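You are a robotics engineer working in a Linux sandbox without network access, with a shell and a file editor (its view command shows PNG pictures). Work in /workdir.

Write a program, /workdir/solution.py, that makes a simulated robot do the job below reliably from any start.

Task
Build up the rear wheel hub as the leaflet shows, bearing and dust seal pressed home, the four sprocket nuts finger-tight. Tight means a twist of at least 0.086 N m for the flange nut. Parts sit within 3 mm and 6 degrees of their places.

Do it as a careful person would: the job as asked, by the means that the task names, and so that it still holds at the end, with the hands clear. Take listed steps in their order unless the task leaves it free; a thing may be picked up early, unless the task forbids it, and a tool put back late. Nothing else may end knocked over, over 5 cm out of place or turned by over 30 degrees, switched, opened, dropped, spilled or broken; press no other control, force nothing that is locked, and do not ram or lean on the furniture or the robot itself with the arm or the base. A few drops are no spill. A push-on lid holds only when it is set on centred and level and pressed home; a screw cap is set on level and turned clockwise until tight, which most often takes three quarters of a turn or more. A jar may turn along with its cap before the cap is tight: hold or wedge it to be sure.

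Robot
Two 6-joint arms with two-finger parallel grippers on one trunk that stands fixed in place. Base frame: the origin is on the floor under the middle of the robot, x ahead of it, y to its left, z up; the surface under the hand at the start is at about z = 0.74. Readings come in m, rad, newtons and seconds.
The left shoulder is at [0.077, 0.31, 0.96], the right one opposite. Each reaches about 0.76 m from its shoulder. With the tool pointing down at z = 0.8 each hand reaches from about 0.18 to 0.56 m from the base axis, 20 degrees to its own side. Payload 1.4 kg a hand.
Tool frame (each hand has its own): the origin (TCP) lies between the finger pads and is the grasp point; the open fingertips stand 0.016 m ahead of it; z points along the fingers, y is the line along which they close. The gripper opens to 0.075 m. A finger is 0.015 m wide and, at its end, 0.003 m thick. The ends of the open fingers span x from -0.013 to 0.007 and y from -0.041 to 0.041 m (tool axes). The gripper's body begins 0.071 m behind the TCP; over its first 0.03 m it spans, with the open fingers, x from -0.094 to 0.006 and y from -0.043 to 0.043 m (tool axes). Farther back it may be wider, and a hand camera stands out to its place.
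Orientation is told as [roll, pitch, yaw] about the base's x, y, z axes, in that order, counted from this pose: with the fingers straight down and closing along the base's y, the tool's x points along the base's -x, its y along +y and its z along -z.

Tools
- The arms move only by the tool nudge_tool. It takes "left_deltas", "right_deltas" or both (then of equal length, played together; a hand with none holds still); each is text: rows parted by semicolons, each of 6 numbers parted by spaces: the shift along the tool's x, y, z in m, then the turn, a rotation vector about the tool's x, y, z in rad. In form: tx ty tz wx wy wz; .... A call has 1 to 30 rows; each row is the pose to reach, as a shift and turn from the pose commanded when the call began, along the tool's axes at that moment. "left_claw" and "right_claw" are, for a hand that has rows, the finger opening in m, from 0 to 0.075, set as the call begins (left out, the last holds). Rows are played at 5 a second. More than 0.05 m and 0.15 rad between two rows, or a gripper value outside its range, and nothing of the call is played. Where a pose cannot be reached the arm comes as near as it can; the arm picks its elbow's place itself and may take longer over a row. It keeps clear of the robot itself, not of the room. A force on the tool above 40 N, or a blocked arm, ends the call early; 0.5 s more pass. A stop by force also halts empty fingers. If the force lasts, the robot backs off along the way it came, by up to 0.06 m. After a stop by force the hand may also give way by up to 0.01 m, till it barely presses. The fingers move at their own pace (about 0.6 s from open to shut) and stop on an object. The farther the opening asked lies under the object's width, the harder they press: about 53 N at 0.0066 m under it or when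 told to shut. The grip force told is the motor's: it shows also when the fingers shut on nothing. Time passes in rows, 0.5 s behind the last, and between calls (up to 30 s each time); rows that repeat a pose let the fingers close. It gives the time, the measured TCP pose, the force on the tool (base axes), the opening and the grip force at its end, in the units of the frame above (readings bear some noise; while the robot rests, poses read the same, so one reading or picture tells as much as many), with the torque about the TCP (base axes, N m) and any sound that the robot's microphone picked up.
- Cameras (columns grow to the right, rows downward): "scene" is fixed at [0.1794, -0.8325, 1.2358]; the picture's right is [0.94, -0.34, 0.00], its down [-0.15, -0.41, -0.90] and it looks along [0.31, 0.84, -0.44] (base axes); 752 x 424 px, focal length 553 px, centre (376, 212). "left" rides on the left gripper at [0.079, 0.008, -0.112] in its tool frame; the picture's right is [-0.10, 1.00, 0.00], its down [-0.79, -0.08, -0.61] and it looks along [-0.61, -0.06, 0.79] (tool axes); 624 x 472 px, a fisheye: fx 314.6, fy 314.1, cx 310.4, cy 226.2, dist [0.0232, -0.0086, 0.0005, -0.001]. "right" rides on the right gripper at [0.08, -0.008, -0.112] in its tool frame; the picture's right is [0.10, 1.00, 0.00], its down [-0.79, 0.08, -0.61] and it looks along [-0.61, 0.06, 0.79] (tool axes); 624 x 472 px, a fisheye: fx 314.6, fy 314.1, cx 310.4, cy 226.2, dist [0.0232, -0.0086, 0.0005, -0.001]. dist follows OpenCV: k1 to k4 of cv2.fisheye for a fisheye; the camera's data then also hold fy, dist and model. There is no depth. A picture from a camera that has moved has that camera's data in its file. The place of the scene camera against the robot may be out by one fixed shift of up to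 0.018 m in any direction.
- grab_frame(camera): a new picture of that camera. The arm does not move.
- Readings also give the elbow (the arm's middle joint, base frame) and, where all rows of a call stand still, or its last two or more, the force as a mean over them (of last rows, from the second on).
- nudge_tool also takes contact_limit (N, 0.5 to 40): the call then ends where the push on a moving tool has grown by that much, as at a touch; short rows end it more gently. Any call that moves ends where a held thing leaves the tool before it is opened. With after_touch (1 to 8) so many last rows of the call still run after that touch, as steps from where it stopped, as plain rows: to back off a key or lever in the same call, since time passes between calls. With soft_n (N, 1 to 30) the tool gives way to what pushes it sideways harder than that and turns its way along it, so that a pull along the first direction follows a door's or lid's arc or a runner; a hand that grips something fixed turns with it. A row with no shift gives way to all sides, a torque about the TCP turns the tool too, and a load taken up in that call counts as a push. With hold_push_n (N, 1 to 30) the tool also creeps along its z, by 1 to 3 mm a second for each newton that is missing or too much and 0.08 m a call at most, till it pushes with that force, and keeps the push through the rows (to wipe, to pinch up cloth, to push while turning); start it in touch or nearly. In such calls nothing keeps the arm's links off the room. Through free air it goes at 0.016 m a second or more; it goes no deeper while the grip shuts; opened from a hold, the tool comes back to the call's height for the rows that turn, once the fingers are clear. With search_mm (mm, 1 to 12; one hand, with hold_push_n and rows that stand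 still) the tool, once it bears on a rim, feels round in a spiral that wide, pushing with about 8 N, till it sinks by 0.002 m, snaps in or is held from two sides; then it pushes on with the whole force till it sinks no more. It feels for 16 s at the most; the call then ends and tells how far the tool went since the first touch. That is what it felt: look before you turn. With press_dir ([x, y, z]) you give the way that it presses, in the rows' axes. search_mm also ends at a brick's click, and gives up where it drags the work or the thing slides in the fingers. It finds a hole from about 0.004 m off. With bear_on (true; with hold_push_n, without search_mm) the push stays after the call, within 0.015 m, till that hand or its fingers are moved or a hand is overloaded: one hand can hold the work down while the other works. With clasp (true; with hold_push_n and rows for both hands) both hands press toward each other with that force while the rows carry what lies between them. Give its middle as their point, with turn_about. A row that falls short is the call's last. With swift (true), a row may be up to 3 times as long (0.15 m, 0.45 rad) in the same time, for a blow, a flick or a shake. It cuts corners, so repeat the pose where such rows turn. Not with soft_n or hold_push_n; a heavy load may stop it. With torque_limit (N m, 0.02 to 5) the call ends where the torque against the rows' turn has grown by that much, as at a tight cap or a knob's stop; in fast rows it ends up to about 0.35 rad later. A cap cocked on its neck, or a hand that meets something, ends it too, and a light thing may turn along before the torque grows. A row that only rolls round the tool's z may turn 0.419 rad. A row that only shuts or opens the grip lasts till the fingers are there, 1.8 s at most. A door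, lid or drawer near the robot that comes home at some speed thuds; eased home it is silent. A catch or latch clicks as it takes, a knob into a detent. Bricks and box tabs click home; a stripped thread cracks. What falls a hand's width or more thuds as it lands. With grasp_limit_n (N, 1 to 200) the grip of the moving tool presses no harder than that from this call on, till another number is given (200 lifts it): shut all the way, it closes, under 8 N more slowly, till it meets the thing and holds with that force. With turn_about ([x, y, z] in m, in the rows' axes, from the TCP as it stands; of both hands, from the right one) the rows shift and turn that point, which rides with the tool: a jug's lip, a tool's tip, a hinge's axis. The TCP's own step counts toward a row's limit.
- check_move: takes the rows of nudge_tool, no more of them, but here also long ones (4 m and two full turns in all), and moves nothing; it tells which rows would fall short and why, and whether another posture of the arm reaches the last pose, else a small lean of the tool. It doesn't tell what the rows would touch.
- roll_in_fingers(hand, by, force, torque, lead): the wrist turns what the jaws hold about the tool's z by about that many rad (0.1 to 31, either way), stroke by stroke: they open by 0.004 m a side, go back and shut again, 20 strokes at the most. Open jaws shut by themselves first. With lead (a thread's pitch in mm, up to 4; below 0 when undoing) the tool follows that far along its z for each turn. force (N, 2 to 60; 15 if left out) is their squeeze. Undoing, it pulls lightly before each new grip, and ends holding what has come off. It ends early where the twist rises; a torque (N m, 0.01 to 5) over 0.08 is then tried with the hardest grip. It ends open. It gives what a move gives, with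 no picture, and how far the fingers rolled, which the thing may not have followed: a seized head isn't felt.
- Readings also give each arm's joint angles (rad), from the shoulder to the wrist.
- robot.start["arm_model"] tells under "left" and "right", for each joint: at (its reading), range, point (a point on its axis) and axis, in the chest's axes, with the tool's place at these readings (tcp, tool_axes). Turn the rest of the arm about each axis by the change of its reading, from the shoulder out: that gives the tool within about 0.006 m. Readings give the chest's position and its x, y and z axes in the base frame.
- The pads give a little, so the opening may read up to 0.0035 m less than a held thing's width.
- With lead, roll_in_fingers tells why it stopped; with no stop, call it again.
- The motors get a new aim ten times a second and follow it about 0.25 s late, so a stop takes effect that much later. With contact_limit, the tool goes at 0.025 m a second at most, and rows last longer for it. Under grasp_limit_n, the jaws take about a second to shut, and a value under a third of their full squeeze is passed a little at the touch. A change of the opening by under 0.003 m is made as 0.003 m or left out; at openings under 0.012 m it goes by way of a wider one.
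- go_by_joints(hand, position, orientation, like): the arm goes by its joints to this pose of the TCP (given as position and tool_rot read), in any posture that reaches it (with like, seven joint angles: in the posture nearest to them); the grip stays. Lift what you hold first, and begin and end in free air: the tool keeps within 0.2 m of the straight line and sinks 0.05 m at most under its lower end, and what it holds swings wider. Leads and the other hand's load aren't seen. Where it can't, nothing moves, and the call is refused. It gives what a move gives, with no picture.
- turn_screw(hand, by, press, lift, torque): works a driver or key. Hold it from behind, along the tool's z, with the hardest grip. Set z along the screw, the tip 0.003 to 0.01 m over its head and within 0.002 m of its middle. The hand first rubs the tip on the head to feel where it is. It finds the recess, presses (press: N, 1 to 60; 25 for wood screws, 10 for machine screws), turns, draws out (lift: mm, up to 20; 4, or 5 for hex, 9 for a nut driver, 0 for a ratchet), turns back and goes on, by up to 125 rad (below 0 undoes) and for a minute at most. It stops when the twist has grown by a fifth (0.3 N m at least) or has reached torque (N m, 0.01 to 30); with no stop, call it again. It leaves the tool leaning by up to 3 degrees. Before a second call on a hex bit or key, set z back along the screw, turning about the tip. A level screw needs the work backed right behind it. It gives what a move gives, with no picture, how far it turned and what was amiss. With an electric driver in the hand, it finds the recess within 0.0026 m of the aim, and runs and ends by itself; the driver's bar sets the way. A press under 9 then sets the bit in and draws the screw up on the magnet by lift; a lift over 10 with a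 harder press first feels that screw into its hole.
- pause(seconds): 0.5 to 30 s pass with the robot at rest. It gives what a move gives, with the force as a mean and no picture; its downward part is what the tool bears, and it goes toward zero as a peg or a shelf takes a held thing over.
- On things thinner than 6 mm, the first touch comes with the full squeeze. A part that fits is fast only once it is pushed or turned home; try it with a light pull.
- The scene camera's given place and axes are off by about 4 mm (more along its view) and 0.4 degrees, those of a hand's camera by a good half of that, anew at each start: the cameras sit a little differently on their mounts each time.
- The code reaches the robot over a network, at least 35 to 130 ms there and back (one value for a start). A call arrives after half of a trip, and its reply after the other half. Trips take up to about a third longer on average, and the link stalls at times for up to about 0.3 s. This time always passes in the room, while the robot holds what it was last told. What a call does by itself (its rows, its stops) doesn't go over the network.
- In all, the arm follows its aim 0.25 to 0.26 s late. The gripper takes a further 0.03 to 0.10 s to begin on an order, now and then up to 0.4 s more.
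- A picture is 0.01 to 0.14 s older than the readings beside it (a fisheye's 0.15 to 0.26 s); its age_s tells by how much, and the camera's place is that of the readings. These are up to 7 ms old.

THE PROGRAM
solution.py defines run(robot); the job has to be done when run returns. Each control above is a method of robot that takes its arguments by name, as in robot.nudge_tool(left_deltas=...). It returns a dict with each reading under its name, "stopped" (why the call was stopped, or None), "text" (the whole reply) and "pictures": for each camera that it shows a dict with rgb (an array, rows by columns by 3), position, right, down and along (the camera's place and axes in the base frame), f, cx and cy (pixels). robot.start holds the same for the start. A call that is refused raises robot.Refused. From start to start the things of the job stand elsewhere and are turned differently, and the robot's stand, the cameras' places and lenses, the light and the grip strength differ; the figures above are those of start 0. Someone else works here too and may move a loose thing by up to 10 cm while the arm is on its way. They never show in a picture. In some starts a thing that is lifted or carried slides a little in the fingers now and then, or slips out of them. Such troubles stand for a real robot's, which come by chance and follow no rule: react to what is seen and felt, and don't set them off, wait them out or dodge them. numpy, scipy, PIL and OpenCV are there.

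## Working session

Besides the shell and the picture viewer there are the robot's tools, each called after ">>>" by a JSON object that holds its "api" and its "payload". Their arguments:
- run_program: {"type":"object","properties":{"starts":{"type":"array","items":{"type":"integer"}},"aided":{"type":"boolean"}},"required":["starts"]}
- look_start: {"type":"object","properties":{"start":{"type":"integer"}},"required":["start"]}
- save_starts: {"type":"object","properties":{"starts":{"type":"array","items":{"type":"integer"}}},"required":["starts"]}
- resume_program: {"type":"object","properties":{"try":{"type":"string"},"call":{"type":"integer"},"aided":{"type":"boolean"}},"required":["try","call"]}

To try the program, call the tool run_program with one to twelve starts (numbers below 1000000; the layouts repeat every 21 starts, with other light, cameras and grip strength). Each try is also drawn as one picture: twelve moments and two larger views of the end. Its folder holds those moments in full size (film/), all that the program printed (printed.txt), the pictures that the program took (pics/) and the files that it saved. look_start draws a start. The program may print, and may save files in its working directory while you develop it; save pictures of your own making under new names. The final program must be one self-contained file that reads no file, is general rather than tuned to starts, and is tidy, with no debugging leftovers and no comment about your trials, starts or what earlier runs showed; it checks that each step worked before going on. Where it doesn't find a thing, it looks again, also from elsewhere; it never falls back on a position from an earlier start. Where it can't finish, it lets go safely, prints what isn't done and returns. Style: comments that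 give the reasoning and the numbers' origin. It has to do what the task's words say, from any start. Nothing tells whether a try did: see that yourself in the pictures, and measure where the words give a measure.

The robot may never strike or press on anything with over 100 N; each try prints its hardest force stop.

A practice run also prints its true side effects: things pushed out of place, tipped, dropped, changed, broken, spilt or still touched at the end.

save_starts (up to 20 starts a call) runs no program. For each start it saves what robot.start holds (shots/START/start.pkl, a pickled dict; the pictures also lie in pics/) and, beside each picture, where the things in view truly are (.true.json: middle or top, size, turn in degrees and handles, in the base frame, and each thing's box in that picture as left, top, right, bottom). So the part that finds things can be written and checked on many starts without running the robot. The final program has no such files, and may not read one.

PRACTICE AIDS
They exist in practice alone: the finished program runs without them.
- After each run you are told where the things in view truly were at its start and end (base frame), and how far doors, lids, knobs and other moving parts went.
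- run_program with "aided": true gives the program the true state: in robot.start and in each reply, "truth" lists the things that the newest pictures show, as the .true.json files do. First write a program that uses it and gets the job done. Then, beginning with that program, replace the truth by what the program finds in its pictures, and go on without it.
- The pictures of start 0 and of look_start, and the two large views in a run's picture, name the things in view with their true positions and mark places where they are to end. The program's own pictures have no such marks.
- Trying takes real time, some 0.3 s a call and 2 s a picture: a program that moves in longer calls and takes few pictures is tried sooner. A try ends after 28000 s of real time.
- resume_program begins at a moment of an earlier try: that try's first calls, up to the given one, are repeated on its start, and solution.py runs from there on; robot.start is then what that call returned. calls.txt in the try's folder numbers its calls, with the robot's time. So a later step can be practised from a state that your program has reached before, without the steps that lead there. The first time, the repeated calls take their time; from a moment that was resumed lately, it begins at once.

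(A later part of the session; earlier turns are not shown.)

```bash
cd /workdir; cat src/g_job.py
```

```text
# ---------------------------------------------------------------- the job

Plan = collections.namedtuple("Plan", "cost hand part grasp width goal")
# Heights of a part's foot over that of its base (the hub, later the carrier), in mm: at home, resting on the rim of its
# hole, where it is let down to, and below which it may be let go, if no more than `astray`. Small parts first feel for
# the rim, `aside` from the hole. The seal's rubber clings to the rim while it is held, and drops in once it is let go.
Seat = collections.namedtuple("Seat", "home rim low inside aside astray", defaults=(0, 4))
SEATS = {TUBES: Seat(15, 49.7, 42, 46.5, 5), BEARINGS: Seat(50, 61.5, 52, 58.6, 5), DAMPERS: Seat(38, 62, 46, 57),
         CARRIERS: Seat(45.5, 61.5, 45, 50), UNITS: Seat(45.5, 61.5, 45, 50), SPROCKETS: Seat(24.3, 41, 38, 39.7), NUTS: Seat(30.3, 41, 37, 39.9, 6.5),
         SEALS: Seat(29, 37, 32, 38.5, astray=1.3), COLLARS: Seat(29, 36, 29, 33, 5)}
HOVER = 5.5                      # how many mm over the rim a part is lined up
# A hole takes a part from 1.5 mm off. If the pictures mislead by more, landing at these shifts makes up for it.
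DITHER = np.array([(0, 0), (0, 0), (1.3, 0), (-1.3, 0), (0, 1.3), (0, -1.3)]) * MM
POCKETS = [turn(z=yaw + np.pi / 4) @ shift(POCKET * MM) for yaw in QUARTERS]
CROSSWISE = [shift(*np.array(STUDS[index]) * MM) for index in (0, 2, 1, 3)]
SURVEY = [(0.4, 0.45), (0.64, 0.45), (0.68, 0.16), (0.54, 0.02), (0.4, 0.13)]     # places to look at, on each hand's side
NUT_RANGE = 0.42                 # within this of a shoulder, upright fingers reach all studs of the hub
PITCH, STROKE, NUT_CLAW = 1.25 * MM, 120 * DEG, 22 * MM
# How far apart the fingertips stand to press on a part, and the forces that they try. Above 40 N the robot stops.
PUSH_FIT = (4, *range(10, 39, 4))
PRESSES = {TUBES: (0.012, (3, 6)), BEARINGS: (0.027, PUSH_FIT), DAMPERS: (0.03, (3, 6)), CARRIERS: (0.042, (4, 10, 16)),
           UNITS: (0.042, (4, 10)), SPROCKETS: (0.06, (3, 6)), SEALS: (0.028, PUSH_FIT), COLLARS: (0.014, (3, 8, 14))}
# Pushes (down, x, y) that rock the carrier to and fro, too lightly to slide the hub on the bench.
ROCKING = [(12, 0, 0)] + [(12, side * force * np.cos(way), side * force * np.sin(way))
                          for force in (6, 9, 11) for way in np.arange(4) * np.pi / 4 for side in (1, -1)]


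class Job:
    def __init__(self, robot):
        self.bench, readings = Bench(), dict(robot.start)
        self.refusal = robot.Refused
        self.hands = [Hand(robot, side, readings, self.bench) for side in SHOULDERS]
        self.base = None             # the part that the next ones are lined up with
        self.base_yaw = 0.0          # its turn as last seen with nothing in the way
        self.base_seen = True        # whether the last look at it found it
        self.site = None             # where the hub is to be built up
        self.rack = None             # where the sprocket's rack is, and where the sprocket is to be drawn to
        self.latest = None, None     # the part that was last put in, and its place
        self.pending = None          # the same, as long as it may not be home yet

    def use(self, hand):
        """Gets the other hand out of the way."""
        for other in self.hands:
            if other is not hand:
                other.park()
        return hand

    def nearest_hand(self, place):
        return min(self.hands, key=lambda hand: hand.range(place))

    # -- getting to know the arms and the bench

    def get_bearings(self):
        self.bench.parts, calibration, views = [], Calibration(self.hands), []
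        for hand in self.hands:
            views += [self.use(hand).look_at((x, y * np.sign(SHOULDERS[hand.side][1]), TABLE), (0.33, 0.38, 0.44)) for x, y in SURVEY]
        for view in views[::2]:
            calibration.add_fingers(view)
        hub = self.spot_hub(views, calibration)
        for hand in self.hands[::-1]:
            views += self.circle_hub(self.use(hand), hub, calibration)
        self.map_bench(views, hub)
        # Parts to both sides of the hub extend the calibration over the bench.
        for part in self.bench.all(CARRIERS) + self.bench.all(DAMPERS):
            for view in self.bench.best_views(views, part.kind, part.pose, part)[:8]:
                fit = self.bench.refine(view, part.shape, part.pose, spread(10, 10, 5, 8), 8, part)
                if fit.match > SURE:
                    calibration.add(view, fit, part)
        misses = calibration.solve()
        LOG("cal", np.percentile(misses, (50, 75, 90, 100)), len(misses))
        # With six values each, sightings that agree have squared misses of up to some 20.
        if np.percentile(misses, 85) > 50:
            raise Setback("the pictures don't agree on where the arms are")
        self.map_bench(views, hub)
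        LOG("missing", [kind.name for kind in self.bench.missing()], self.bench.leaflet)

    def spot_hub(self, views, calibration):
        """Finds the hub while the cameras' places are still degrees off."""
        found = []
        for view in sorted(views, key=lambda view: abs(view.eye[1])):
            for _, guess in itertools.islice(self.bench.patches([view], HUBS), 4):
                if self.bench.best_views([view], HUBS, guess):
                    found.append((view.seek(HUB, guess, 30), view))
            if found and max(fit.match for fit, _ in found) > SURE:
                fit, view = max(found, key=lambda pair: pair[0].match)
                self.base = Part(HUBS, fit.pose)
                self.bench.parts.append(self.base)
                calibration.add(view, fit, self.base)
                calibration.solve()
                return self.base
        raise Setback("the hub isn't to be seen")

    def circle_hub(self, hand, hub, calibration):
        """Looks at the hub from postures that differ as much as they can, and calibrates the arm on it."""
        for farthest, lean in ((0.3, 0.65), (0.35, 0.75), (0.45, 0.85)):
            poses = hand.vantages(hub.pose[:3, 3] + 0.05 * UP, np.arange(0.2, farthest + 0.01, 0.05), (-1.1, -0.55, 0, 0.55, 1.1), (-0.8, 0, 0.8))
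            poses = poses[(poses[:, 2, 3] > TABLE + 0.135) & (poses[:, 2, 2] < -np.cos(lean))]
            if len(poses) > 15:
                break
        joints, order, views = hand.solve(poses) * [2, 2, 2, 1.5, 1.5, 0.7], [0], []
        while len(order) < min(8, len(poses)):
            order.append(length(joints[:, None] - joints[order]).min(axis=1).argmax())
        for pose in poses[sorted(order, key=lambda index: joints[index, 5]) if len(poses) else []]:
            hand.travel(pose, 0.05, rest=4)
            view = hand.look()
            fit = view.seek(HUB, hub.pose, 60)
            LOG("circle", hand.side, fit.match, offset(hub.pose, fit.pose))
            if fit.match > SURE:
                calibration.add(view, fit, hub)
                calibration.add_fingers(view)
                calibration.solve()
                views.append(view)
        if len(views) < 3:
            raise Setback("too few views of the hub")
        return views

    def map_bench(self, views, hub):
        for view in views:
            view.locate()
        self.bench.parts = [hub]
        self.bench.chart(views)
        self.bench.search(views)
        self.rack = next(([part.pose[:2, 3]] * 2 for part in self.bench.all(SPROCKETS)), None)

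    def look_for(self, kind, count, last=None, looks=30):
        """Looks until so many parts of a kind are known: where one was last or may be, then ever farther away."""
        anywhere = [np.array([x, y]) for x in (0.4, 0.55, 0.7) for y in np.arange(-0.6, 0.55, 0.16)]
        anywhere.sort(key=lambda place: -self.bench.gaps(place) if last is None else length(place - last))
        views, seen = [], []
        while len(self.bench.all(kind)) < count:
            hints = [place for _, which, place in sorted(self.bench.hints, key=lambda hint: -hint[0])
                     if which is kind and (last is None or length(place - last) < 0.2)]
            places = [place for place in [last] + hints + anywhere if place is not None and all(length(place - done) > 0.04 for done in seen)]
            if not places or len(seen) == looks:
                return False
            seen.append(places[0])
            try:
                views.append(self.use(self.nearest_hand(places[0])).look_at((*places[0], TABLE)))
            except Setback as setback:
                print("Setback:", setback)
                continue
            self.bench.review(views[-1])
            self.bench.search(views[-3:])
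            LOG("find", kind.name, places[0], [kind.name for kind in self.bench.missing()])
        return True

    def look_for_lost(self):
        """A part that lies where it isn't known might be knocked over, so it is looked for at once."""
        while self.bench.lost:
            kind, place = self.bench.lost.pop()
            self.look_for(kind, min(len(self.bench.all(kind)) + 1, kind.count), place, 6)

    def find(self, kind):
        """The parts of a kind that are still to be fitted; at least one."""
        self.look_for_lost()
        if not self.look_for(kind, sum(part.fitted for part in self.bench.all(kind)) + 1):
            part, _ = self.latest
            if part and part.kind is kind and part not in self.bench.parts:
                # What is nowhere on the bench may after all still be where it was put.
                part.fitted, self.pending = True, self.latest
                self.bench.parts.append(part)
            raise Setback(f"no {kind.name} is to be found")
        return [part for part in self.bench.all(kind) if not part.fitted]

    # -- making room

    def in_the_way(self, sites):
        """For each loose part: whether it keeps the hub from being drawn to each of these sites."""
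        start, blocking = self.base.pose[:2, 3], {}
        for part in self.bench.parts:
            if part is not self.base:
                gaps = [np.minimum(off_line(disc[:2], start, sites) - 0.012, length(sites - disc[:2]) - 0.02) - disc[2] for disc in part.discs()]
                blocking[part] = np.min(gaps, axis=0) < HUBS.radius
        return blocking

    def choose_site(self):
        """A place where one hand reaches all studs upright and the other as much as can be, with few parts in the way."""
        main = self.nearest_hand(np.mean([part.pose[:2, 3] for part in self.bench.parts if part.kind in (HUBS, NUTS, CARRIERS, SPROCKETS)], axis=0))
        other = self.hands[1 - self.hands.index(main)]
        sites, margins = GRID[::2, ::2][self.bench.margin[::2, ::2] > 0.06], self.bench.margin[::2, ::2][self.bench.margin[::2, ::2] > 0.06]
        costs = (200 * np.maximum(main.range(sites) - NUT_RANGE + 0.005, 0) + 25 * np.maximum(other.range(sites) - 0.46, 0)
                 + 60 * np.maximum(0.08 - margins, 0) + 2 * length(sites - self.base.pose[:2, 3]))
        costs += sum(blocks * (1 + part.kind.weight / 3) for part, blocks in self.in_the_way(sites).items())
        self.site = sites[costs.argmin()]
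        LOG("site", self.site, costs.min(), self.base.pose[:2, 3])

    def spots(self, part):
        """Free places for a part in all its turns, as costs and poses; those near the hub's site cost least."""
        # A part that is tipped out needs room to fall.
        places, radius = GRID[::8, ::8], part.kind.radius + 0.02 * bool(part.kind.flips)
        room = np.minimum(self.bench.gaps(places, part), off_line(places, self.base.pose[:2, 3], self.site) - HUBS.radius - 0.015) - radius
        if self.rack is not None and part.kind is not SPROCKETS:
            room = np.minimum(room, off_line(places, *self.rack) - radius - 0.11)
        edge, way = self.bench.margin[::8, ::8] - radius, length(places - part.pose[:2, 3])
        far = np.min([hand.range(places) + max(hand.range(self.site) - 0.48, 0) * 2 for hand in self.hands], axis=0)
        costs = 6 * np.maximum(far - 0.44, 0) + 15 * np.maximum(0.05 - room, 0) + 10 * np.maximum(0.05 - edge, 0) + 0.5 * way
        free = (room > 0.02) & (edge > 0.012) & (way > 0.04) & (far < 0.68)
        spins = ALL_TURNS[::2]
        return np.repeat(costs[free], len(spins)), np.array([upright((*place, TABLE)) @ spins for place in places[free]]).reshape(-1, 4, 4)

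    def plans(self, hands, part, starts, goals, extra=0, leans=LEANS, rough=False):
        """From each pose in `starts`, the easiest way to take a part and bring it to one of the goals, which may cost `extra`.

        For a part that is slid, each goal is a row of poses along its way.
        """
        ways = goals.reshape(len(goals), -1, 4, 4)
        grasps, widths, leans, prices = part.kind.grasps(leans, rough)
        # A part that has to be taken off the hub again can't keep the fingers clear of the hub.
        but = [part] + [other for other in self.bench.parts if other.fitted and part.level > TABLE]
        plans = [Plan(np.inf, *[None] * 5)] * len(starts)
        for hand in hands:
            def taking(picks):
                poses = starts[:, None] @ grasps[picks]
                return hand.effort(poses, widths[picks] + GAP, 0.03, *but) + 0.4 * hand.blinded(poses, *but) + 0.25 * hand.repeats(poses)

            def putting(picks):
                return (hand.effort(ways[:, :, None] @ grasps[picks], widths[picks] + 0.01, 0.02, *but).max(axis=1).T + extra).T

            # The end with the fewer poses tells which grasps of each lean are worth trying at the other.
            costs = prices + (taking if len(starts) < len(goals) else putting)(slice(None)).min(axis=0)
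            few = 200 // max(len(starts), len(goals)) + 3
            picks = [index for value in set(leans) for index in np.argsort(np.where(leans == value, costs, np.inf))[:few]
                     if leans[index] == value and np.isfinite(costs[index])]
            if picks:
                ends = putting(picks)
                for start, totals in enumerate(taking(picks) + prices[picks] + ends.min(axis=0)):
                    best = totals.argmin()
                    if totals[best] < plans[start].cost:
                        plans[start] = Plan(totals[best], hand, part, grasps[picks[best]], widths[picks[best]], ways[ends[:, best].argmin(), -1])
        return plans

    def best_move(self, part, goals, costs, leans):
        """The easiest plan that takes a part to one of many goals, trying the cheapest goals first."""
        starts = part.pose @ part.kind.likenesses() if part.kind.flips else part.pose[None]
        for best in np.array_split(costs.argsort(), len(costs) // 500 + 1) if len(costs) else []:
            plan, start = min(zip(self.plans(self.hands, part, starts, goals[best], costs[best], leans, rough=True), starts), key=lambda pair: pair[0].cost)
            if plan.hand:
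                part.pose = start
                return plan
        return None

    def slide(self, part, goals, costs):
        """Drags a heavy part to one of these goals that no other part keeps it from. Returns whether there was a way."""
< truncated lines 246-426 >
            above = self.line_up(hand, target)
            below = self.land(hand, target, above[2], seat.low * MM)
            if below[2] < seat.inside * MM and length(below[:2] + dither - drift) < seat.astray * MM:
                return
            # The soft arm slips sideways as it lands, and does so alike the next time.
            drift += 0.7 * (np.clip(below[:2] - above[:2], -2.5 * MM, 2.5 * MM) - drift)
        raise Setback(f"the {kind.name} doesn't go in")

    def put_in(self, hand, place):
        """Brings the held part to its place and lets go of it there."""
        seat = SEATS[hand.part.kind]
        self.gauge(hand, place, 25, hand.carry_over(self.base.pose @ place @ shift(z=(seat.rim + HOVER) * MM)))
        try:
            self.lower(hand, place)
        except Setback:
            # What slips out of the fingers this near its place is first looked for in it.
            if not hand.slipped():
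                raise
        hand.part.fitted = True
        self.pending = self.latest = hand.part, place
        hand.let_go(self.base.pose @ place @ shift(z=seat.home * MM))
        hand.rise()

    # -- getting parts home

    def height_of(self, view):
        """How far above home the part that was last put in sits; None, if it doesn't show."""
        part, place = self.pending
        home, others = self.base.pose @ place @ shift(z=SEATS[part.kind].home * MM), self.bench.around(part.pose, part)
        yaws, doubt = (NUTS.yaws(), spread(0.4, 2, 1.5, 10)) if part.kind is NUTS else ([0], spread(0.4, 2, 1.5, 1))
        fits = [view.fit(part.shape, home @ upright((0, 0, lift * MM), yaw), doubt, others)
                for lift in np.arange(0, SEATS[part.kind].rim - SEATS[part.kind].home + 2, 2.5) for yaw in yaws]
        fit = best_fit(fits)
        height = (inverse(home) @ fit.pose)[2, 3]
        LOG("height", part, height, fit, view)
        if fit.match > DOUBTFUL:
            part.pose = fit.pose
            return height
        return None

    def check(self, hand, pose):
        """The height of the part that was last put in, seen from above this pose of the tool; if need be from other sides."""
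        for roll in (0, 0.7, -0.7):
            if roll == 0 or hand.slack(self.base.pose @ shift(z=0.03) @ pose @ turn(z=roll)) > 0.05:
                height = self.height_of(self.visit(hand, pose @ turn(z=roll), SHUT))
                if height is not None:
                    return height
        return self.miss_pending()

    def miss_pending(self):
        (part, _), self.pending = self.pending, None
        self.bench.lose(part)
        raise Setback(f"the {part.kind.name} isn't in its place")

    def pressing(self, top, kind):
        """The hand and the pose of its tool, in the base's frame, that set the fingertips most upright on this point of it."""
        # An arm that reaches far is too soft for a push fit: it is stopped as blocked at some 30 N.
        hands = [self.nearest_hand(self.base.pose[:2, 3])] if kind in (BEARINGS, SEALS) else self.hands
        poses = np.array([top @ spin @ tool_pose((0, 0, 0), 0, lean) @ shift(z=-TIPS)
                          for lean in LEANS[:7] for spin in ALL_TURNS[::12 if kind is DAMPERS else 1]])
        costs = np.array([hand.effort(shift(z=0.02) @ self.base.pose @ poses, PRESSES[kind][0], 0.015, *self.fitted())
                          + 3 * length(poses[:, :2, 2]) + 0.3 * hand.parked() for hand in hands])
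        if np.isinf(costs.min()):
            raise Setback("no way to press")
        side, best = np.unravel_index(costs.argmin(), costs.shape)
        return hands[side], poses[best]

    def press(self, part, hand, pose, opening, forces, proud=0.0):
        """Presses with the tool at this pose on the base, harder and harder until the part snaps. Returns how far above it the tool stays.

        The part may stand higher than that by `proud`.
        """
        hand.travel(shift(z=proud + 0.015) @ self.base.pose @ pose, opening, rest=0)
        hand.arrive(shift(z=proud + 8 * MM) @ self.base.pose @ pose)
        hand.creep(shift(z=-2 * MM) @ self.base.pose @ pose)
        for force in forces:
            stop = hand.bear(*np.atleast_1d(force))
            LOG("press", str(np.round(force)), part.fast, offset(self.base.pose @ pose, hand.pose()))
            if stop or part.fast:
                break
        hand.bear(2)
        view = hand.look()
        self.see_base(view, 10)
        height = apply(inverse(self.base.pose) @ view.tool, (0, 0, TIPS))[2] - apply(pose, (0, 0, TIPS))[2]
        LOG("tips", height / MM)
        hand.bear(0)
        hand.rise()
        return height

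    def seat(self, kind, places):
        """Puts a part of this kind into one of these places, and sees that it is home."""
        if not self.pending:
            self.put_in(*self.fetch(kind, places, self.hands, kind.leans[:4 if kind is SEALS else 6]))
        part, place = self.pending
        opening, forces = PRESSES[kind]
        top = place @ shift(z=SEATS[kind].home * MM + part.shape.height)
        hand, pose = self.pressing(top, kind)
        felt = np.inf
        for attempt in range(4):
            if kind is DAMPERS:
                # Black in a dark pocket shows its height poorly, and it often hangs on a rib: it is pushed down and felt for.
                self.visit(hand, pose, SHUT)
                felt = self.press(part, hand, pose, opening, np.multiply(forces, 1 + attempt / 2), 0.02)
                if felt < -6 * MM:
                    self.miss_pending()
                home, part.pose = felt < 2.5 * MM, self.base.pose @ place @ shift(z=SEATS[kind].home * MM + felt * (felt > 2.5 * MM))
            else:
                # A picture gives a small part's height only to 3 mm; the fingertips that have pressed on it do better.
                # A push fit stands only 1 mm proud before it is pressed: its snap tells, or else the hardest push.
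                height = self.check(hand, pose)
                fast = kind not in (BEARINGS, SEALS) or part.fast or attempt > 1 and felt < 3.5 * MM
                home = fast and (height < 3 * MM or felt < 3.5 * MM)
                if not home and attempt < 3:
                    felt = height + self.press(part, hand, shift(z=height) @ pose, opening, forces)
            if home:
                part.fast, self.pending = True, None
                return part
        part.fitted, part.level, self.pending = False, part.pose[2, 3] + MM, None
        raise Setback(f"the {kind.name} doesn't sit right, and has to come out again")

    def fit_tube(self):
        # Someone may have moved the hub again. While it is empty, it can be drawn back.
        if not self.pending and (not self.base.fitted or length(self.base.pose[:2, 3] - self.site) > 0.03):
            self.base.fitted = False
            self.draw_hub_near()
        self.seat(TUBES, [np.eye(4)])

    def fit_damper(self):
        filled = [part.pose[:2, 3] for part in self.bench.all(DAMPERS) if part.fitted]
        self.seat(DAMPERS, [place for place in POCKETS if all(length((self.base.pose @ place)[:2, 3] - at) > 0.02 for at in filled)])

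    def fit_carrier(self, kind=CARRIERS):
        self.base = self.seat(kind, [np.eye(4)])
        self.base.level = TABLE + SEATS[CARRIERS].home * MM

    def fit_sprocket(self):
        self.seat(SPROCKETS, [np.eye(4)])
        self.base.shape = CROWN

    def fit_nut(self, stud):
        """Sets a nut on a stud and runs it down, a third of a turn a stroke."""
        hand, at, home = self.nearest_hand(self.base.pose[:2, 3]), (self.base.pose @ stud)[:3, 3], SEATS[NUTS].home * MM
        # A stroke is centred on the middle of the wrist's roll. There the arm reaches least far, and may need a little lean.
        ahead = heading(at - SHOULDERS[hand.side])
        lean = next((lean for lean in LEANS[:3] if hand.slack(tool_pose(at + 0.075 * UP, ahead, lean)) > 0.1), LEANS[3])
        start = stud @ turn(z=ahead + STROKE / 2 - yaw_of(self.base.pose))
        if not self.pending:
            self.fetch(NUTS, [stud], [hand], (lean,))
            self.put_in(hand, start @ turn(z=-heading(-inverse(hand.grip)[:3, 0])))
        grasp = tool_pose((0, 0, home + 5.5 * MM), 0, lean) @ shift(z=-TIPS)

        def swept(share):
            """The tool's pose when so much of a stroke is done."""
            return self.base.pose @ start @ upright((0, 0, max(height - share * PITCH / 3, 0)), -share * STROKE) @ grasp

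        height = self.check(hand, start @ grasp)
        hand.travel(shift(z=0.02) @ swept(0), NUT_CLAW, rest=0)
        hand.arrive(swept(0))
        trim = np.zeros(3)
        for count in range(1, 31):
            tight = self.twist(hand, swept)
            if not 9.5 * MM < hand.opening() < 18 * MM:
                raise Setback("the fingers miss the nut")
            if tight:
                hand.work_jaws(NUT_CLAW)
                hand.rise()
                if self.check(hand, start @ grasp) > 3.5 * MM:
                    raise Setback("the nut is tight before it is down")
                self.pending = None
                return
            height -= PITCH / 3
            back = [hand.solve(shift(*trim * min(2 - 2 * share, 1)) @ swept(share)) for share in np.r_[np.linspace(1, 0, 17)[1:], 0]]
            hand.move([hand.aim] * 2 + hand.through(back, 0.02), NUT_CLAW)
            # Friction and sag leave the way back some millimetres short, alike each time.
            trim = np.clip(trim + 0.5 * offset(hand.pose(), swept(0))[:3], -5 * MM, 5 * MM)
            LOG("stroke", count, height, offset(swept(0), hand.pose()))
            if count % 3 == 0:
                view = hand.look()
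                self.see_base(view, 15)
                height = self.height_of(view) or height
        raise Setback("the nut doesn't run down")

    @staticmethod
    def twist(hand, swept):
        """One stroke with the fingers shut. Returns whether the nut has become tight."""
        shares = np.r_[np.linspace(0, 1, 17)[1:], 1]
        path = [hand.aim] * 3 + hand.through([hand.solve(swept(share)) for share in shares], 0.02)
        while hand.play(path, 0, torque_limit=0.15):
            # The roll joint gives 0.1 rad per N m and has 0.1 N m of friction: a lag of 0.033 rad is a twist of over 0.2 N m.
            here = hand.pose()
            for angle in np.arange(1, 13) * 0.025:
                hand.move([hand.solve(here @ turn(z=angle))] * 2, 0)
                LOG("lag", angle, (hand.aim - hand.joints())[5], hand.readings[hand.side + "_wrist_torque"][2])
                if (hand.aim - hand.joints())[5] > 0.033:
                    return True
            done = offset(hand.pose(), swept(0))[5] / STROKE
            path = hand.through([hand.solve(swept(share)) for share in shares if share > done], 0.02)
        return False

    def secure_bearing(self):
        """A jolt through the carrier can pop the bearing. Rocking the carrier under pressure mostly works it home again.

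        Otherwise the carrier comes off, with all that is on it, for the bearing to be pressed by itself.
        """
        (hub,), (bearing,), opening = self.bench.all(HUBS), self.bench.all(BEARINGS), PRESSES[SEALS][0]
        for _ in range(3):
            if not bearing.fast and self.base is not hub:
                hand, pose = self.pressing(shift(z=SEATS[SEALS].home * MM + SEAL.height), SEALS)
                self.visit(hand, pose, SHUT)
                self.press(bearing, hand, pose, opening, ROCKING)
        if not bearing.fast and self.base is not hub:
            self.bench.unite(self.base)
            self.base = hub
        if not bearing.fast and not self.pending:
            while (unit := self.find(UNITS)[0]).level > TABLE:
                self.set_aside(unit, self.fitting(UNITS, [np.eye(4)], self.hands, UNITS.leans))
            self.pending = bearing, np.eye(4)
        if self.pending and self.pending[0] is bearing:
            self.seat(BEARINGS, [np.eye(4)])
        if self.base is hub:
            self.fit_carrier(UNITS)
        if not bearing.fast:
            raise Setback("the bearing has come loose again")

    # -- carrying on after setbacks

    def recover(self):
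        """Frees the hands (a part that is still held is stood on the bench), and looks for what got lost."""
        for hand in self.hands:
            part = hand.part
            if part and (hand.slipped() or (hand.pose() @ hand.grip)[2, 3] < TABLE + 0.015):
                self.bench.lose(hand.let_go(hand.pose() @ hand.grip))
            elif part:
                hand.rise()
                costs, goals = self.spots(part)
                hand.set_down(goals[(costs + hand.effort(goals @ inverse(hand.grip), hand.width + 0.01, 0.02)).argmin()])
                # It may not have gone in because it isn't what it was taken for, or not that way up.
                self.bench.lose(part)
            elif hand.readings[hand.side + "_grip_force"] > 3:
                hand.work_jaws(hand.opening() + GAP)
            hand.rise()
        if not self.base_seen:
            # From 0.35 m the search in one picture covers the 0.1 m by which someone may have moved it.
            place = self.base.pose[:3, 3]
            self.see_base(self.use(self.nearest_hand(place[:2])).look_at(place, (0.35, 0.42, 0.3)), 25)
        self.look_for_lost()

    def persevere(self, step):
        """Does a step, with fresh tries after setbacks. Returns whether it got done."""
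        for hand in self.hands:
            hand.tried = []
        for _ in range(12):
            try:
                self.recover()
                step()
                return True
            except (Setback, self.refusal) as setback:
                print("Setback:", setback)
        return False

    def withdraw(self):
        for hand in self.hands:
            hand.park()

    def steps(self):
        """The leaflet's steps, in its order."""
        centre = [np.eye(4)]
        return ([("finding the parts", self.get_bearings), ("drawing the hub near", self.draw_hub_near),
                 ("distance tube", self.fit_tube), ("bearing", lambda: self.seat(BEARINGS, centre))]
                + [(f"damper {number}", self.fit_damper) for number in (1, 2, 3, 4)]
                + [("carrier", self.fit_carrier), ("sprocket", self.fit_sprocket)]
                + [(f"nut {number}", functools.partial(self.fit_nut, stud)) for number, stud in enumerate(CROSSWISE, 1)]
                + [("dust seal", lambda: self.seat(SEALS, centre)), ("bearing still fast", self.secure_bearing),
                   ("collar", lambda: self.seat(COLLARS, centre)), ("bearing fast at the end", self.secure_bearing)])


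def run(robot):
    job = Job(robot)
    left = job.steps()
    while left and job.persevere(left[0][1]):
        print("Done:", left.pop(0)[0])
    job.persevere(job.withdraw)
    print("Not done: " + ", ".join(name for name, _ in left) if left else "The hub is built up.")
```

```bash
cd /workdir; sed -n 244,430p src/g_job.py
```

```text
    def slide(self, part, goals, costs):
        """Drags a heavy part to one of these goals that no other part keeps it from. Returns whether there was a way."""
        runs = offset(part.pose, goals) * [1, 1, 0, 0, 0, 1]
        ways = np.array([[moved(part.pose, run * share) for share in (0.25, 0.5, 0.75, 1)] for run in runs])
        room = min(self.bench.gaps(part.pose[:2, 3], part), part.kind.radius + 0.008)
        free = self.bench.gaps(ways[..., :2, 3], part).min(axis=1) > room - MM
        plan = self.best_move(part, ways[free], costs[free], LEANS)
        if plan:
            LOG("drag", plan)
            self.use(plan.hand).take(part, plan.grasp, plan.width)
            plan.hand.drag(plan.goal)
        return bool(plan)

    def set_aside(self, part, onward=None, depth=2):
        """Moves a part to a free place from where `onward` costs little, and turns it over if it has fallen.

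        If it can't be lifted, it is dragged or raked nearer, or its nearest neighbour is moved.
        """
        costs, goals = self.spots(part)
        if part.kind.flips:
            flipped = np.concatenate([shift(z=2 * MM) @ goals @ flip for flip in part.kind.flips])
            plan = self.best_move(part, flipped, np.add.outer(np.linspace(0, 0.5, len(part.kind.flips)), costs).ravel(), FLIP_LEANS)
            if plan:
                LOG("flip", plan)
                self.use(plan.hand).take(part, plan.grasp, plan.width)
                return plan.hand.tip_out(plan.goal)
        elif onward and len(goals):
            # A light part may get there in several moves.
            costs += np.minimum([plan.cost for plan in onward(part, goals)], np.inf if part.kind is SPROCKETS else 2.5) * 1.5
        plan, hand = self.best_move(part, goals, costs, part.kind.leans), self.nearest_hand(part.pose[:2, 3])
        if plan:
            LOG("ferry", plan)
            self.use(plan.hand).take(part, plan.grasp, plan.width)
            return plan.hand.set_down(plan.goal)
        lane = [part.pose[:2, 3]] * 2
        if part.kind is SPROCKETS and len(goals):
            unturned = abs(offset(part.pose, goals)[:, 5]) < 0.3
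            if self.slide(part, goals[unturned], costs[unturned]):
                return None
            lane = self.rack = [lane[0], goals[costs.argmin(), :2, 3]]
        elif hand.range(lane[0]) > 0.62 and self.use(hand).rake(part):
            return None
        gaps = {other: off_line(other.pose[:2, 3], *lane) - other.kind.radius for other in self.bench.parts
                if other is not part and other is not self.base and not other.fitted}
        # What lies farther off than the hand is long can't be what hinders it.
        if not depth or min(gaps.values(), default=1) > part.kind.radius + 0.15:
            raise Setback(f"no way to take the {part.kind.name}")
        return self.set_aside(min(gaps, key=gaps.get), None, depth - 1)

    def draw_hub_near(self):
        """The hub stands beyond the reach of upright fingers, so it is slid to the front of the bench."""
        self.base, = self.find(HUBS)
        self.choose_site()
        hub, tolerance = self.base, 8 * MM
        for _ in range(14):
            self.look_for_lost()
            blocking = [part for part, blocks in self.in_the_way(self.site).items() if blocks]
            if length(hub.pose[:2, 3] - self.site) < tolerance:
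                hub.fitted = True
                return
            if blocking:
                self.set_aside(min(blocking, key=lambda part: part.kind.weight + part.pose[0, 3]))
                continue
            yaws = np.arange(-2, 3) * 0.3
            # The soft arm trails by some 7 mm as it drags.
            way, tolerance = self.site - hub.pose[:2, 3], tolerance + 3 * MM
            goals = np.array([upright((*self.site + way / length(way) * 7 * MM, TABLE), yaw_of(hub.pose) + yaw) for yaw in yaws])
            if not self.slide(hub, goals, 0.3 * abs(yaws)):
                raise Setback("no way to take hold of the hub")
        raise Setback("the hub doesn't get to its place")

    # -- putting parts in

    def fitted(self):
        return [part for part in self.bench.parts if part.fitted]

    def see_base(self, view, pixels, *held):
        """Takes the base's pose from a view, and that of the parts on it along with it."""
        base, fitted = self.base, self.fitted()
        riders = [part for part in fitted if part is not base and (part.kind is not SPROCKETS or base.shape is not CROWN)]
        if UNIT in [shape for shape, _ in held] + [part.shape for part in riders]:
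            return               # It covers the hub.

        def others(pose):
            change = pose @ inverse(base.pose)
            return [(part.shape, change @ part.pose) for part in riders] + self.bench.around(pose, *fitted) + list(held)

        def fit_from(start):
            return view.fit(base.shape, start, spread(3, 2, 0.6, 0.5 if held else 3), others(start), reach=5)

        # A held part hides the studs or ribs that tell the turn.
        guess = upright((*base.pose[:2, 3], base.level), self.base_yaw if held else yaw_of(base.pose))
        fit = best_fit(map(fit_from, (guess, view.slide(base.shape, guess, pixels, others(guess)))))
        if not held:
            if fit.match < DOUBTFUL + 0.1:
                fit = best_fit([fit, view.seek(base.shape, guess, 130)])
            fits = [fit] + [fit_from(upright((*fit.pose[:2, 3], base.level), yaw_of(guess) + yaw)) for yaw in QUARTER_TURN]
            # Ribs or studs that match add at least 0.05; where they are covered, the turn is let be.
            fit = max(fits, key=lambda fit: fit.match - 0.025 * (abs(offset(guess, fit.pose)[5]) > 3 * DEG))
        LOG("base", view, fit, others(fit.pose), held)
        self.base_seen = fit.match > DOUBTFUL
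        if not self.base_seen:
            raise Setback("the hub isn't where it was")
        self.base_yaw = self.base_yaw if held else yaw_of(fit.pose)
        change = fit.pose @ inverse(base.pose)
        for part in fitted:
            part.pose = change @ part.pose

    def visit(self, hand, pose, opening):
        """Looks at the base from above this pose of the tool in its frame. The two arms see it some millimetres apart."""
        pose = self.use(hand).climb(self.base.pose @ pose, self.bench.skyline() + 0.02)[-1]
        hand.travel(pose, opening, rest=4)
        view = hand.look()
        self.see_base(view, 25)
        return view

    def fitting(self, kind, places, hands, leans):
        """A function that plans how a part of this kind gets from each of some poses to above one of these places."""
        hovering = shift(z=(SEATS[kind].rim + HOVER) * MM) @ (ALL_TURNS if kind is NUTS else kind.likenesses())
        return lambda part, starts: self.plans(hands, part, starts, np.concatenate([self.base.pose @ place @ hovering for place in places]), leans=leans)

    def fetch(self, kind, places, hands, leans):
        """Takes a part that can go to one of these places on the base. Returns the hand, and the place as the part will have it."""
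        onward = self.fitting(kind, places, hands, leans)
        for _ in range(7):
            # One that sits askew on the hub comes off first, and is stood on the bench to be taken level.
            loose = self.find(kind)
            loose = [part for part in loose if part.level > TABLE] or loose
            plan = min((onward(part, part.pose[None])[0] for part in loose if part.kind is kind and part.level == TABLE),
                       key=lambda plan: plan.cost, default=None)
            if plan and plan.cost < 1.0:
                LOG("fetch", plan)
                goal = inverse(self.base.pose) @ plan.goal
                self.visit(plan.hand, goal @ plan.grasp, SHUT)
                plan.hand.take(plan.part, plan.grasp, plan.width)
                return plan.hand, goal @ shift(z=-(SEATS[kind].rim + HOVER) * MM)
            self.set_aside(min(loose, key=lambda part: length(part.pose[:2, 3] - self.site)), onward)
        raise Setback(f"no way to bring the {kind.name}")

    def gauge(self, hand, place, pixels=5, view=None):
        """From one view: the held part's shift and turn from its place."""
        view = view or hand.look()
        held = hand.see_held(view, *self.bench.around(self.base.pose))
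        self.see_base(view, pixels, (hand.part.shape, held.pose))
        miss = offset(np.eye(4), inverse(self.base.pose @ place) @ held.pose)
        LOG("gauge", miss, held, view, hand)
        return miss

    def land(self, hand, place, height, low):
        """Lets the held part down from one height over its place to another, and has it bear lightly on what it meets."""
        hand.creep(shift(z=low - height) @ hand.pose())
        hand.bear(2.5)
        return self.gauge(hand, place)

    def touch_off(self, hand, place):
        """A picture gives a small part's direction well and its range poorly. Resting it on the rim, whose height is known, mends that."""
        seat = SEATS[hand.part.kind]
        hand.arrive(self.base.pose @ place @ shift(z=(seat.rim + HOVER + 2) * MM) @ inverse(hand.grip) @ shift(y=seat.aside * MM))
        miss = self.land(hand, place, self.gauge(hand, place)[2], (seat.rim - 3) * MM)
        excess, ray = miss[2] - seat.rim * MM, hand.grip[:3, 3] - hand.mount()[:3, 3]
        LOG("touch", excess / MM)
        if abs(excess) < 5 * MM and abs(length(miss[:2]) - seat.aside * MM) < 3.5 * MM:
            hand.grip = shift(*ray * excess / -(hand.pose()[2, :3] @ ray)) @ hand.grip

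    def line_up(self, hand, place):
        """Brings the held part over a place. Friction scatters the arrivals by a millimetre, so it takes a few."""
        kind = hand.part.kind
        hover, keyed = (SEATS[kind].rim + HOVER) * MM, kind.turns and kind is not NUTS
        for tolerance in np.array([0.6, 0.7, 0.8, 1.0, 1.2, 1.5, 2, 3]) * MM:
            hand.arrive(self.base.pose @ place @ shift(z=hover) @ inverse(hand.grip))
            miss = self.gauge(hand, place)
            if length(miss[:2]) + keyed * abs(miss[5]) * 0.02 < tolerance and abs(miss[2] - hover) < 4 * MM:
                return miss
        raise Setback(f"the {kind.name} doesn't line up")

    def lower(self, hand, place):
        """Lets the held part down until it is seen to have gone into its place."""
        kind, seat = hand.part.kind, SEATS[hand.part.kind]
        if seat.aside:
            self.touch_off(hand, place)
        drift = np.zeros(2)
        for dither in DITHER:
            target = place @ shift(*dither - drift)
            above = self.line_up(hand, target)
            below = self.land(hand, target, above[2], seat.low * MM)
            if below[2] < seat.inside * MM and length(below[:2] + dither - drift) < seat.astray * MM:
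                return
```

```bash
cd /workdir; cat src/f_hand.py
```

```text
# ---------------------------------------------------------------- a hand at work

GAP = 14 * MM                    # how much wider than a part the fingers stand when they go down over it
SHUT = 13 * MM                   # an opening at which the fingers hide little and don't yet count as a grip
RAKE = 0.06                      # how far a part is drawn that no grip reaches
# Points on the fingers (which move out by half the opening), and on rail, wrist and camera, in the tool's frame.
FINGER_POINTS = np.array([(x, side * thick, 16 - rise) for side in (-1, 1) for rise, thick in ((0, 3), (6, 4), (13, 5.5), (25, 7.5), (45, 15.5), (62, 22))
                          for x in np.linspace(6, -6.5 - 0.88 * rise, 3 + (rise > 20))]) * MM
BODY_POINTS = np.array([*itertools.product((6, -25, -60, -94), (-46, -15, 15, 46), (-68,)), *itertools.product((-94,), (-45, 0, 45), (-54, -100)),
                        *itertools.product((-79, -9), (-35, 35), (-170, -240)), *itertools.product((75, 97), (-16, 16), (-110, -132))]) * MM


class Setback(Exception):
    """A step didn't go as planned. It can be tried again."""


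class Hand(Arm):
    def __init__(self, robot, side, readings, bench):
        super().__init__(robot, side, readings, bench.hear)
        self.bench, self.berth = bench, tool_pose((0.25, 0.42 * np.sign(SHOULDERS[side][1]), 0.97), 0)
        self.part, self.grip, self.width = None, None, 0.0     # what it holds, its pose in the tool's frame, the opening
        # What the joints' friction leaves an arrival short by, where the last one was, and how many there were in a row.
        self.trim, self.arrival, self.arrivals = np.zeros(6), np.eye(4), 0
        self.tried = []                                        # the tool's poses for the grips of this step so far

    # -- what can be reached, and how easily

    def range(self, places):
        return length(places[..., :2] - self.foot(self.errors)[:2, 3])

    def outline(self, opening):
        """Points on the hand, and on what it holds, in the tool's frame; also for a list of openings."""
        points = np.vstack([FINGER_POINTS, BODY_POINTS] + ([apply(self.grip, self.part.kind.hull)] if self.part else []))
        outward = np.zeros_like(points)
        outward[:len(FINGER_POINTS), 1] = np.sign(FINGER_POINTS[:, 1]) / 2
        return points + np.multiply.outer(opening, outward)

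    def clearance(self, poses, opening, *but):
        points = apply(poses, self.outline(opening))
        tips, body = (z.min(axis=-1) - TABLE for z in np.split(points[..., 2], np.cumsum([len(FINGER_POINTS), len(BODY_POINTS)]), -1)[:2])
        # The fingertips may come right down to the bench.
        return np.minimum(self.bench.clearance(points, *but), np.where(tips > -MM, body, tips))

    def effort(self, poses, opening, lift, *but):
        """A cost for each of the tool's poses, in radians of lean; infinite if it, or `lift` above it, can't be had."""
        slack = np.minimum(self.slack(poses), self.slack(shift(z=lift) @ poses))
        room = np.zeros(slack.shape)
        room[slack > 0] = self.clearance(poses[slack > 0], np.broadcast_to(opening, slack.shape)[slack > 0], *but)
        cost = abs(self.solve(poses)[..., 4:]) @ (0.15, 0.05) + 1.5 * np.maximum(0.2 - slack, 0) + 40 * np.maximum(12 * MM - room, 0)
        return np.where(room > 2 * MM, cost, np.inf)

    def blinded(self, poses, *but):
        """Whether, at each of the tool's poses, a part stands between the camera and the fingertips."""
        sight = np.linspace((0, 0, TIPS), self.given_mount[:3, 3], 8)[2:-1]
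        return self.bench.clearance(apply(poses, sight), *but) < 0.01

    def repeats(self, poses):
        """How often a grip has been tried within 0.015 m or 0.3 rad of each of the tool's poses."""
        return sum(np.linalg.norm((poses - pose) * (0.035, 0.035, 0.035, 1), axis=(-2, -1)) < 0.015 for pose in self.tried)

    def within_reach(self, pose):
        """The pose, drawn back toward the shoulder as far as need be."""
        out = (pose[:3, 3] - SHOULDERS[self.side]) * [1, 1, 0]
        poses = np.array([shift(*-out / length(out) * back) @ pose for back in np.arange(0, 0.1, 2 * MM)])
        return poses[np.minimum(self.slack(poses), 0).argmax()]

    def vantages(self, point, distances, swings, rolls=(0,)):
        """The free poses from which the camera sees a point above the fingers, the least contorted first."""
        ahead, poses, costs = heading(point - SHOULDERS[self.side]), [], []
        for distance, swing, roll, lean in itertools.product(distances, swings, rolls, np.arange(-0.1, 0.9, 0.1)):
            axes = tool_pose((0, 0, 0), ahead + swing, lean) @ turn(z=roll)
            poses.append(shift(*point - apply(axes, self.given_mount[:3, 3] + distance * np.array([-0.35, 0, 0.94]))) @ axes)
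            costs.append(abs(lean) + 0.4 * abs(swing))
        poses = np.array(poses)[np.argsort(costs)]
        high = poses[:, 2, 3] > self.bench.skyline() + 0.05
        return poses[high & (self.slack(poses) > 0.05) & (self.clearance(poses, 0.075) > 0.03)]

    # -- moving

    def give(self, joints, force, point=(0, 0, 0)):
        """How far past their place the soft joints have to be aimed to exert this force at a point of the tool."""
        joints = joints + joint_errors(joints, self.errors)
        lever = forward(joints)[:3, :3] @ point
        return jacobian(joints).T @ np.r_[force, np.cross(lever, force)] / STIFFNESS

    def aim_for(self, pose):
        joints = self.solve(moved(pose, self.trim))
        return joints + (self.give(joints, self.part.kind.weight * UP, self.grip[:3, 3]) if self.part else 0)

    def slipped(self):
        return bool(self.part) and abs(self.opening() - self.width) > 5 * MM

    def move(self, path, claw=None, **options):
        stop = self.play(path, claw, **options)
        if self.slipped():
            raise Setback(f"the {self.part.kind.name} slipped out of the fingers")
        if stop:
            raise Setback(stop)

    def work_jaws(self, claw, rows=4, squeeze=200):
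        """Opens or shuts the fingers. The jolt of it can read as a force that stops the call; then a second one follows."""
        if self.play([self.aim] * rows, claw, grasp_limit_n=squeeze):
            self.move([self.aim] * rows, claw)

    def through(self, aims, pace):
        path = []
        for aim in aims:
            path += self.rows_to(aim, pace, path[-1] if path else None)
        return path

    def climb(self, pose, height):
        """Poses that lead straight up from this one until hand and load are above `height`."""
        rise = height - apply(pose, self.outline(self.opening()))[:, 2].min()
        return [pose] + [self.within_reach(shift(z=z) @ pose) for z in np.linspace(0, rise, int(np.ceil(max(rise, 0) / 0.02)) + 1)[1:]]

    def rise(self, height=None):
        poses = self.climb(self.pose(), height or self.bench.skyline() + 0.02)[1:]
        if poses:
            self.move(self.through(map(self.aim_for, poses), 0.02))
        if self.adrift:
            self.anchor()

    def travel(self, pose, claw=None, rest=1):
        """Goes up, across and down to a pose, high enough to clear everything on the way."""
        opening = max(self.opening(), claw or 0)
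        for height in self.bench.skyline() + np.array([0.02, 0.04, 0.07, 0.11]):
            down = self.climb(pose, height)[::-1]
            across = self.rows_to(self.solve(down[0]), 0.015, self.solve(self.climb(self.pose(), height)[-1]))
            if self.clearance(self.true_pose(np.array(across)), opening).min() > 0.012:
                break
        else:
            raise Setback("no clear way for the hand")
        self.rise(height)
        path = self.through(map(self.aim_for, down[:1] + down), 0.025 if self.part else 0.035)
        self.move(path + path[-1:] * rest, claw)

    def arrive(self, pose):
        """Comes to a pose with every joint turning its usual way, so that friction stops it equally short each time."""
        if self.slack(pose) < -0.15:
            raise Setback("the hand doesn't reach that far")
        joints, aim = self.solve(pose), self.aim_for(pose)
        axes, drop = turn(z=joints[0])[:3, :3], 12 * MM
        run = joints - self.solve(moved(pose, np.r_[axes @ (-drop * abs(pose[:2, 2] @ axes[:2, 0]), 0, drop), axes @ (2 * DEG, 0, 0)]))
        run[5] = run[5] if abs(run[5]) > 0.015 else 0.02
        self.move(self.rows_to(aim - run, 0.02) + [aim - run * left for left in (1, 0.65, 0.35, 0.15, 0, 0)])
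        LOG("arrive", self, pose)
        # Each arrival also has a chance error of about 1 mm, so the trim is a mean over those at one place.
        self.arrivals = self.arrivals + 1 if length(offset(self.arrival, pose)[:3]) < 0.06 else 1
        self.arrival, bound = pose, spread(6, 8, 1.5, 1.5)
        self.trim = np.clip(self.trim + offset(self.pose(), pose) / min(self.arrivals + 0.4, 3.5), -bound, bound)

    def creep(self, *poses, pace=3 * MM):
        """Moves slowly through these poses, and keeps whatever push the arm has."""
        lead = self.aim - self.joints()
        path = self.through([self.solve(pose) + lead for pose in poses], pace)
        self.move(path + path[-1:])

    def bear(self, down, x=0.0, y=0.0):
        """Pushes down, and to the side, with so many newtons beside the weight of what is held."""
        joints = self.joints()
        path = self.rows_to(joints + self.give(joints, np.array([x, y, -down])), 0.015)
        return self.play(path + path[-1:] * 2)

    def look_at(self, point, distances=(0.26, 0.3, 0.35, 0.42)):
        for distance in distances:
            poses = self.vantages(np.array(point), [distance], (0, -0.4, 0.4, -0.8, 0.8))
            if len(poses):
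                self.travel(poses[0], None if self.part else SHUT, rest=4)
                return self.look()
        raise Setback("no pose to look from")

    def parked(self):
        return length(self.pose()[:3, 3] - self.berth[:3, 3]) < 0.05

    def park(self):
        if not self.parked():
            self.travel(self.berth)

    # -- taking and letting go

    def sight(self, part, pixels):
        """Looks at a loose part, unless others hide it. From close by, fingers and glare spoil the match, and a poorer one will do."""
        view = self.look()
        hidden = view.hidden(apply(part.pose, part.shape.points), self.bench.around(part.pose, part)).mean() > 0.4
        if not hidden and self.bench.resight(view, part, pixels) < (DOUBTFUL if pixels > 10 else DOUBTFUL - 0.12):
            self.bench.lose(part)
            raise Setback(f"the {part.kind.name} isn't where it was")
        return view

    def take(self, part, grasp, width):
        """Grips a part, with the tool at `grasp` in its frame. Each look, from nearer, corrects the next move."""
        def above(lift):
            return shift(z=lift) @ part.pose @ grasp

        def still_possible():
            if part.level == TABLE and np.isinf(self.effort(above(0)[None], claw, 0.02, part)[0]):
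                raise Setback(f"the {name} has to be taken another way")

        self.tried.append(above(0))
        name, claw = part.kind.name, min(width + GAP, 0.075)
        depth = part.shape.height - apply(grasp, (0, 0, TIPS))[2]
        hover = self.within_reach(above(max(depth + 0.03, 0.05)))
        self.travel(hover, claw, rest=0)
        self.arrive(hover)
        self.bench.review(self.sight(part, 20), part)
        still_possible()
        self.arrive(self.within_reach(above(depth + 9 * MM)))
        self.sight(part, 8)
        still_possible()
        for tolerance in np.array([1.2, 1.5, 2, 3]) * MM:
            self.arrive(above(0))
            miss = offset(self.sight(part, 4).tool, above(0))
            LOG("miss", miss)
            if length(miss[:2]) < 1.3 * tolerance and abs(miss[2]) < tolerance * (1 + (part.shape.height > 0.02) / 2):
                break
        else:
            raise Setback(f"the fingers don't get round the {name}")
        self.work_jaws(0, 7, part.kind.squeeze)
        # The pads give by up to 3.5 mm, and rubber by more.
        if not -6.5 * MM < self.opening() - width < 3 * MM:
            # On the bench it may have been flicked away; jammed in the hub it stays, to be tried from another side.
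            if part.level == TABLE:
                self.bench.lose(part)
            raise Setback(f"the grip on the {name} is {self.opening() / MM:.1f} mm wide")
        view = self.look()
        fit = view.fit(part.kind.gripped, part.pose, spread(2, 0.7, 0.2 + 200 * part.kind.radius ** 2, 5), self.bench.around(part.pose, part), reach=5)
        self.bench.parts.remove(part)
        self.part, self.grip, self.width = part, inverse(view.tool) @ fit.pose, self.opening()
        LOG("grip", self, view, fit, grasp)

    def let_go(self, pose):
        """Opens the fingers a little; the part is then taken to be at `pose`."""
        part, self.part = self.part, None
        part.pose = pose
        self.bench.parts.append(part)
        self.work_jaws(max(self.width + 0.01, 0.015))
        return part

    def carry_over(self, goal):
        """Carries the held part to above a goal, and looks."""
        pose = self.climb(goal @ inverse(self.grip), self.bench.skyline() + 0.012)[-1]
        self.travel(pose, rest=0)
        self.arrive(pose)
        return self.look()

    def see_held(self, view, *near):
        """Takes the part's pose in the fingers from a view: it may have slid."""
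        kind, guess = self.part.kind, view.tool @ self.grip
        # One picture tells little of a small part's range and tilt, so these are let be unless the part has clearly shifted.
        doubt = spread(0.3, 0.3, 0.2 + 300 * kind.radius ** 2, 2)
        fit = view.fit(kind.gripped, guess, doubt, near, reach=4)
        if fit.match < SURE + 0.05:
            # A damper's curved sides let it turn as it is squeezed.
            starts = [view.slide(kind.gripped, guess @ turn(z=yaw), 16, near) for yaw in ((0, -0.1, 0.1, -0.2, 0.2) if kind is DAMPERS else (0,))]
            shifted = best_fit(view.fit(kind.gripped, start, doubt * [1, 1, 1, 3, 3, 2], near, reach=7) for start in starts)
            fit = shifted if shifted.match > fit.match + 0.12 else fit
        self.grip = inverse(view.tool) @ fit.pose
        LOG("held", self, view, fit, guess)
        return fit

    def set_down(self, goal):
        """Stands the held part on the bench."""
        self.see_held(self.carry_over(goal))
        self.arrive(shift(z=6 * MM) @ goal @ inverse(self.grip))
        self.creep(shift(z=-2 * MM) @ goal @ inverse(self.grip))
        self.bear(0.5)
        self.let_go(levelled(self.pose() @ self.grip, TABLE)).level = TABLE
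        self.rise()

    def drag(self, goal):
        """Slides the held part along the bench."""
        start = self.pose() @ self.grip
        run = offset(start, goal) * [1, 1, 0, 0, 0, 1]
        self.creep(*[moved(start, run * share) @ inverse(self.grip) for share in np.linspace(0, 1, 12)[1:]], pace=8 * MM)
        self.creep(moved(start, run) @ inverse(self.grip))
        self.bear(0)
        part = self.let_go(self.pose() @ self.grip)
        self.rise()
        self.sight(part, 15)

    def tip_out(self, goal):
        """Lets go of the held part just over the bench, to fall as it will, and draws the fingers back along themselves."""
        self.carry_over(goal)
        pose = goal @ inverse(self.grip)
        self.arrive(shift(z=8 * MM) @ pose)
        self.arrive(pose)
        self.bench.lose(self.let_go(goal))
        self.creep(self.within_reach(shift(z=5 * MM) @ self.pose() @ shift(z=-0.04)), pace=5 * MM)
        self.rise()

    def rake(self, part):
        """Draws a part from beyond any grip. Rolled on its side, the open hand lies almost flat, with its lower finger on the part's top."""
        ahead, claw = heading(part.pose[:3, 3] - SHOULDERS[self.side]), 0.05
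        points = apply(inverse(upright(part.pose[:3, 3], ahead)) @ part.pose, part.shape.points)
        # Reaching over the far edge, the slanting finger hooks the part; short of it there is only friction.
        edge = points[abs(points[:, 1]) < 7 * MM, 0].max() + 4 * MM
        choices = list(itertools.product(np.arange(edge, -3 * MM, -2 * MM), np.arange(0.8, 1.4, 0.03), (-1, 1)))
        # The fingertips stand 0.24 rad off the wrist's axis. Swung by as much, they reach farthest.
        poses = np.array([upright((0, 0, 0), ahead) @ tool_pose((out, 0, part.shape.height), -0.24 * side, lean) @ turn(z=side * np.pi / 2)
                          @ shift(y=side * (claw / 2 + 3 * MM), z=-TIPS) for out, lean, side in choices])
        back = upright((0, 0, 0), ahead) @ shift(-RAKE) @ upright((0, 0, 0), -ahead)
        costs = sum(self.effort(way @ shift(*part.pose[:3, 3]) @ poses, claw, 0.02, part) for way in (np.eye(4), back))
        costs += np.array(choices) @ (-150, 1, 0)
        track = np.linspace(part.pose[:2, 3], (back @ part.pose)[:2, 3], 8)
        if np.isinf(costs.min()) or self.bench.gaps(track, part).min() < part.kind.radius:
            return False

        def above(lift):
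            return shift(*part.pose[:3, 3] + lift * UP) @ poses[costs.argmin()]

        LOG("rake", part.kind.name, np.array(choices[costs.argmin()]), self.range(part.pose[:2, 3]))
        self.travel(self.within_reach(above(0.03)), claw, rest=0)
        for lift in (0.02, 8 * MM, 5 * MM):
            self.arrive(self.within_reach(above(lift)))
            LOG("miss", offset(self.pose(), above(lift)))
            self.sight(part, 15)
        self.creep(shift(z=-8 * MM) @ self.pose())
        self.bear(3)
        start = self.pose()
        self.creep(*[shift(*back[:3, 3] * share) @ start for share in np.linspace(0, 1, 7)[1:]])
        part.pose = back @ part.pose
        self.bench.lose(part)
        self.rise()
        return True
```

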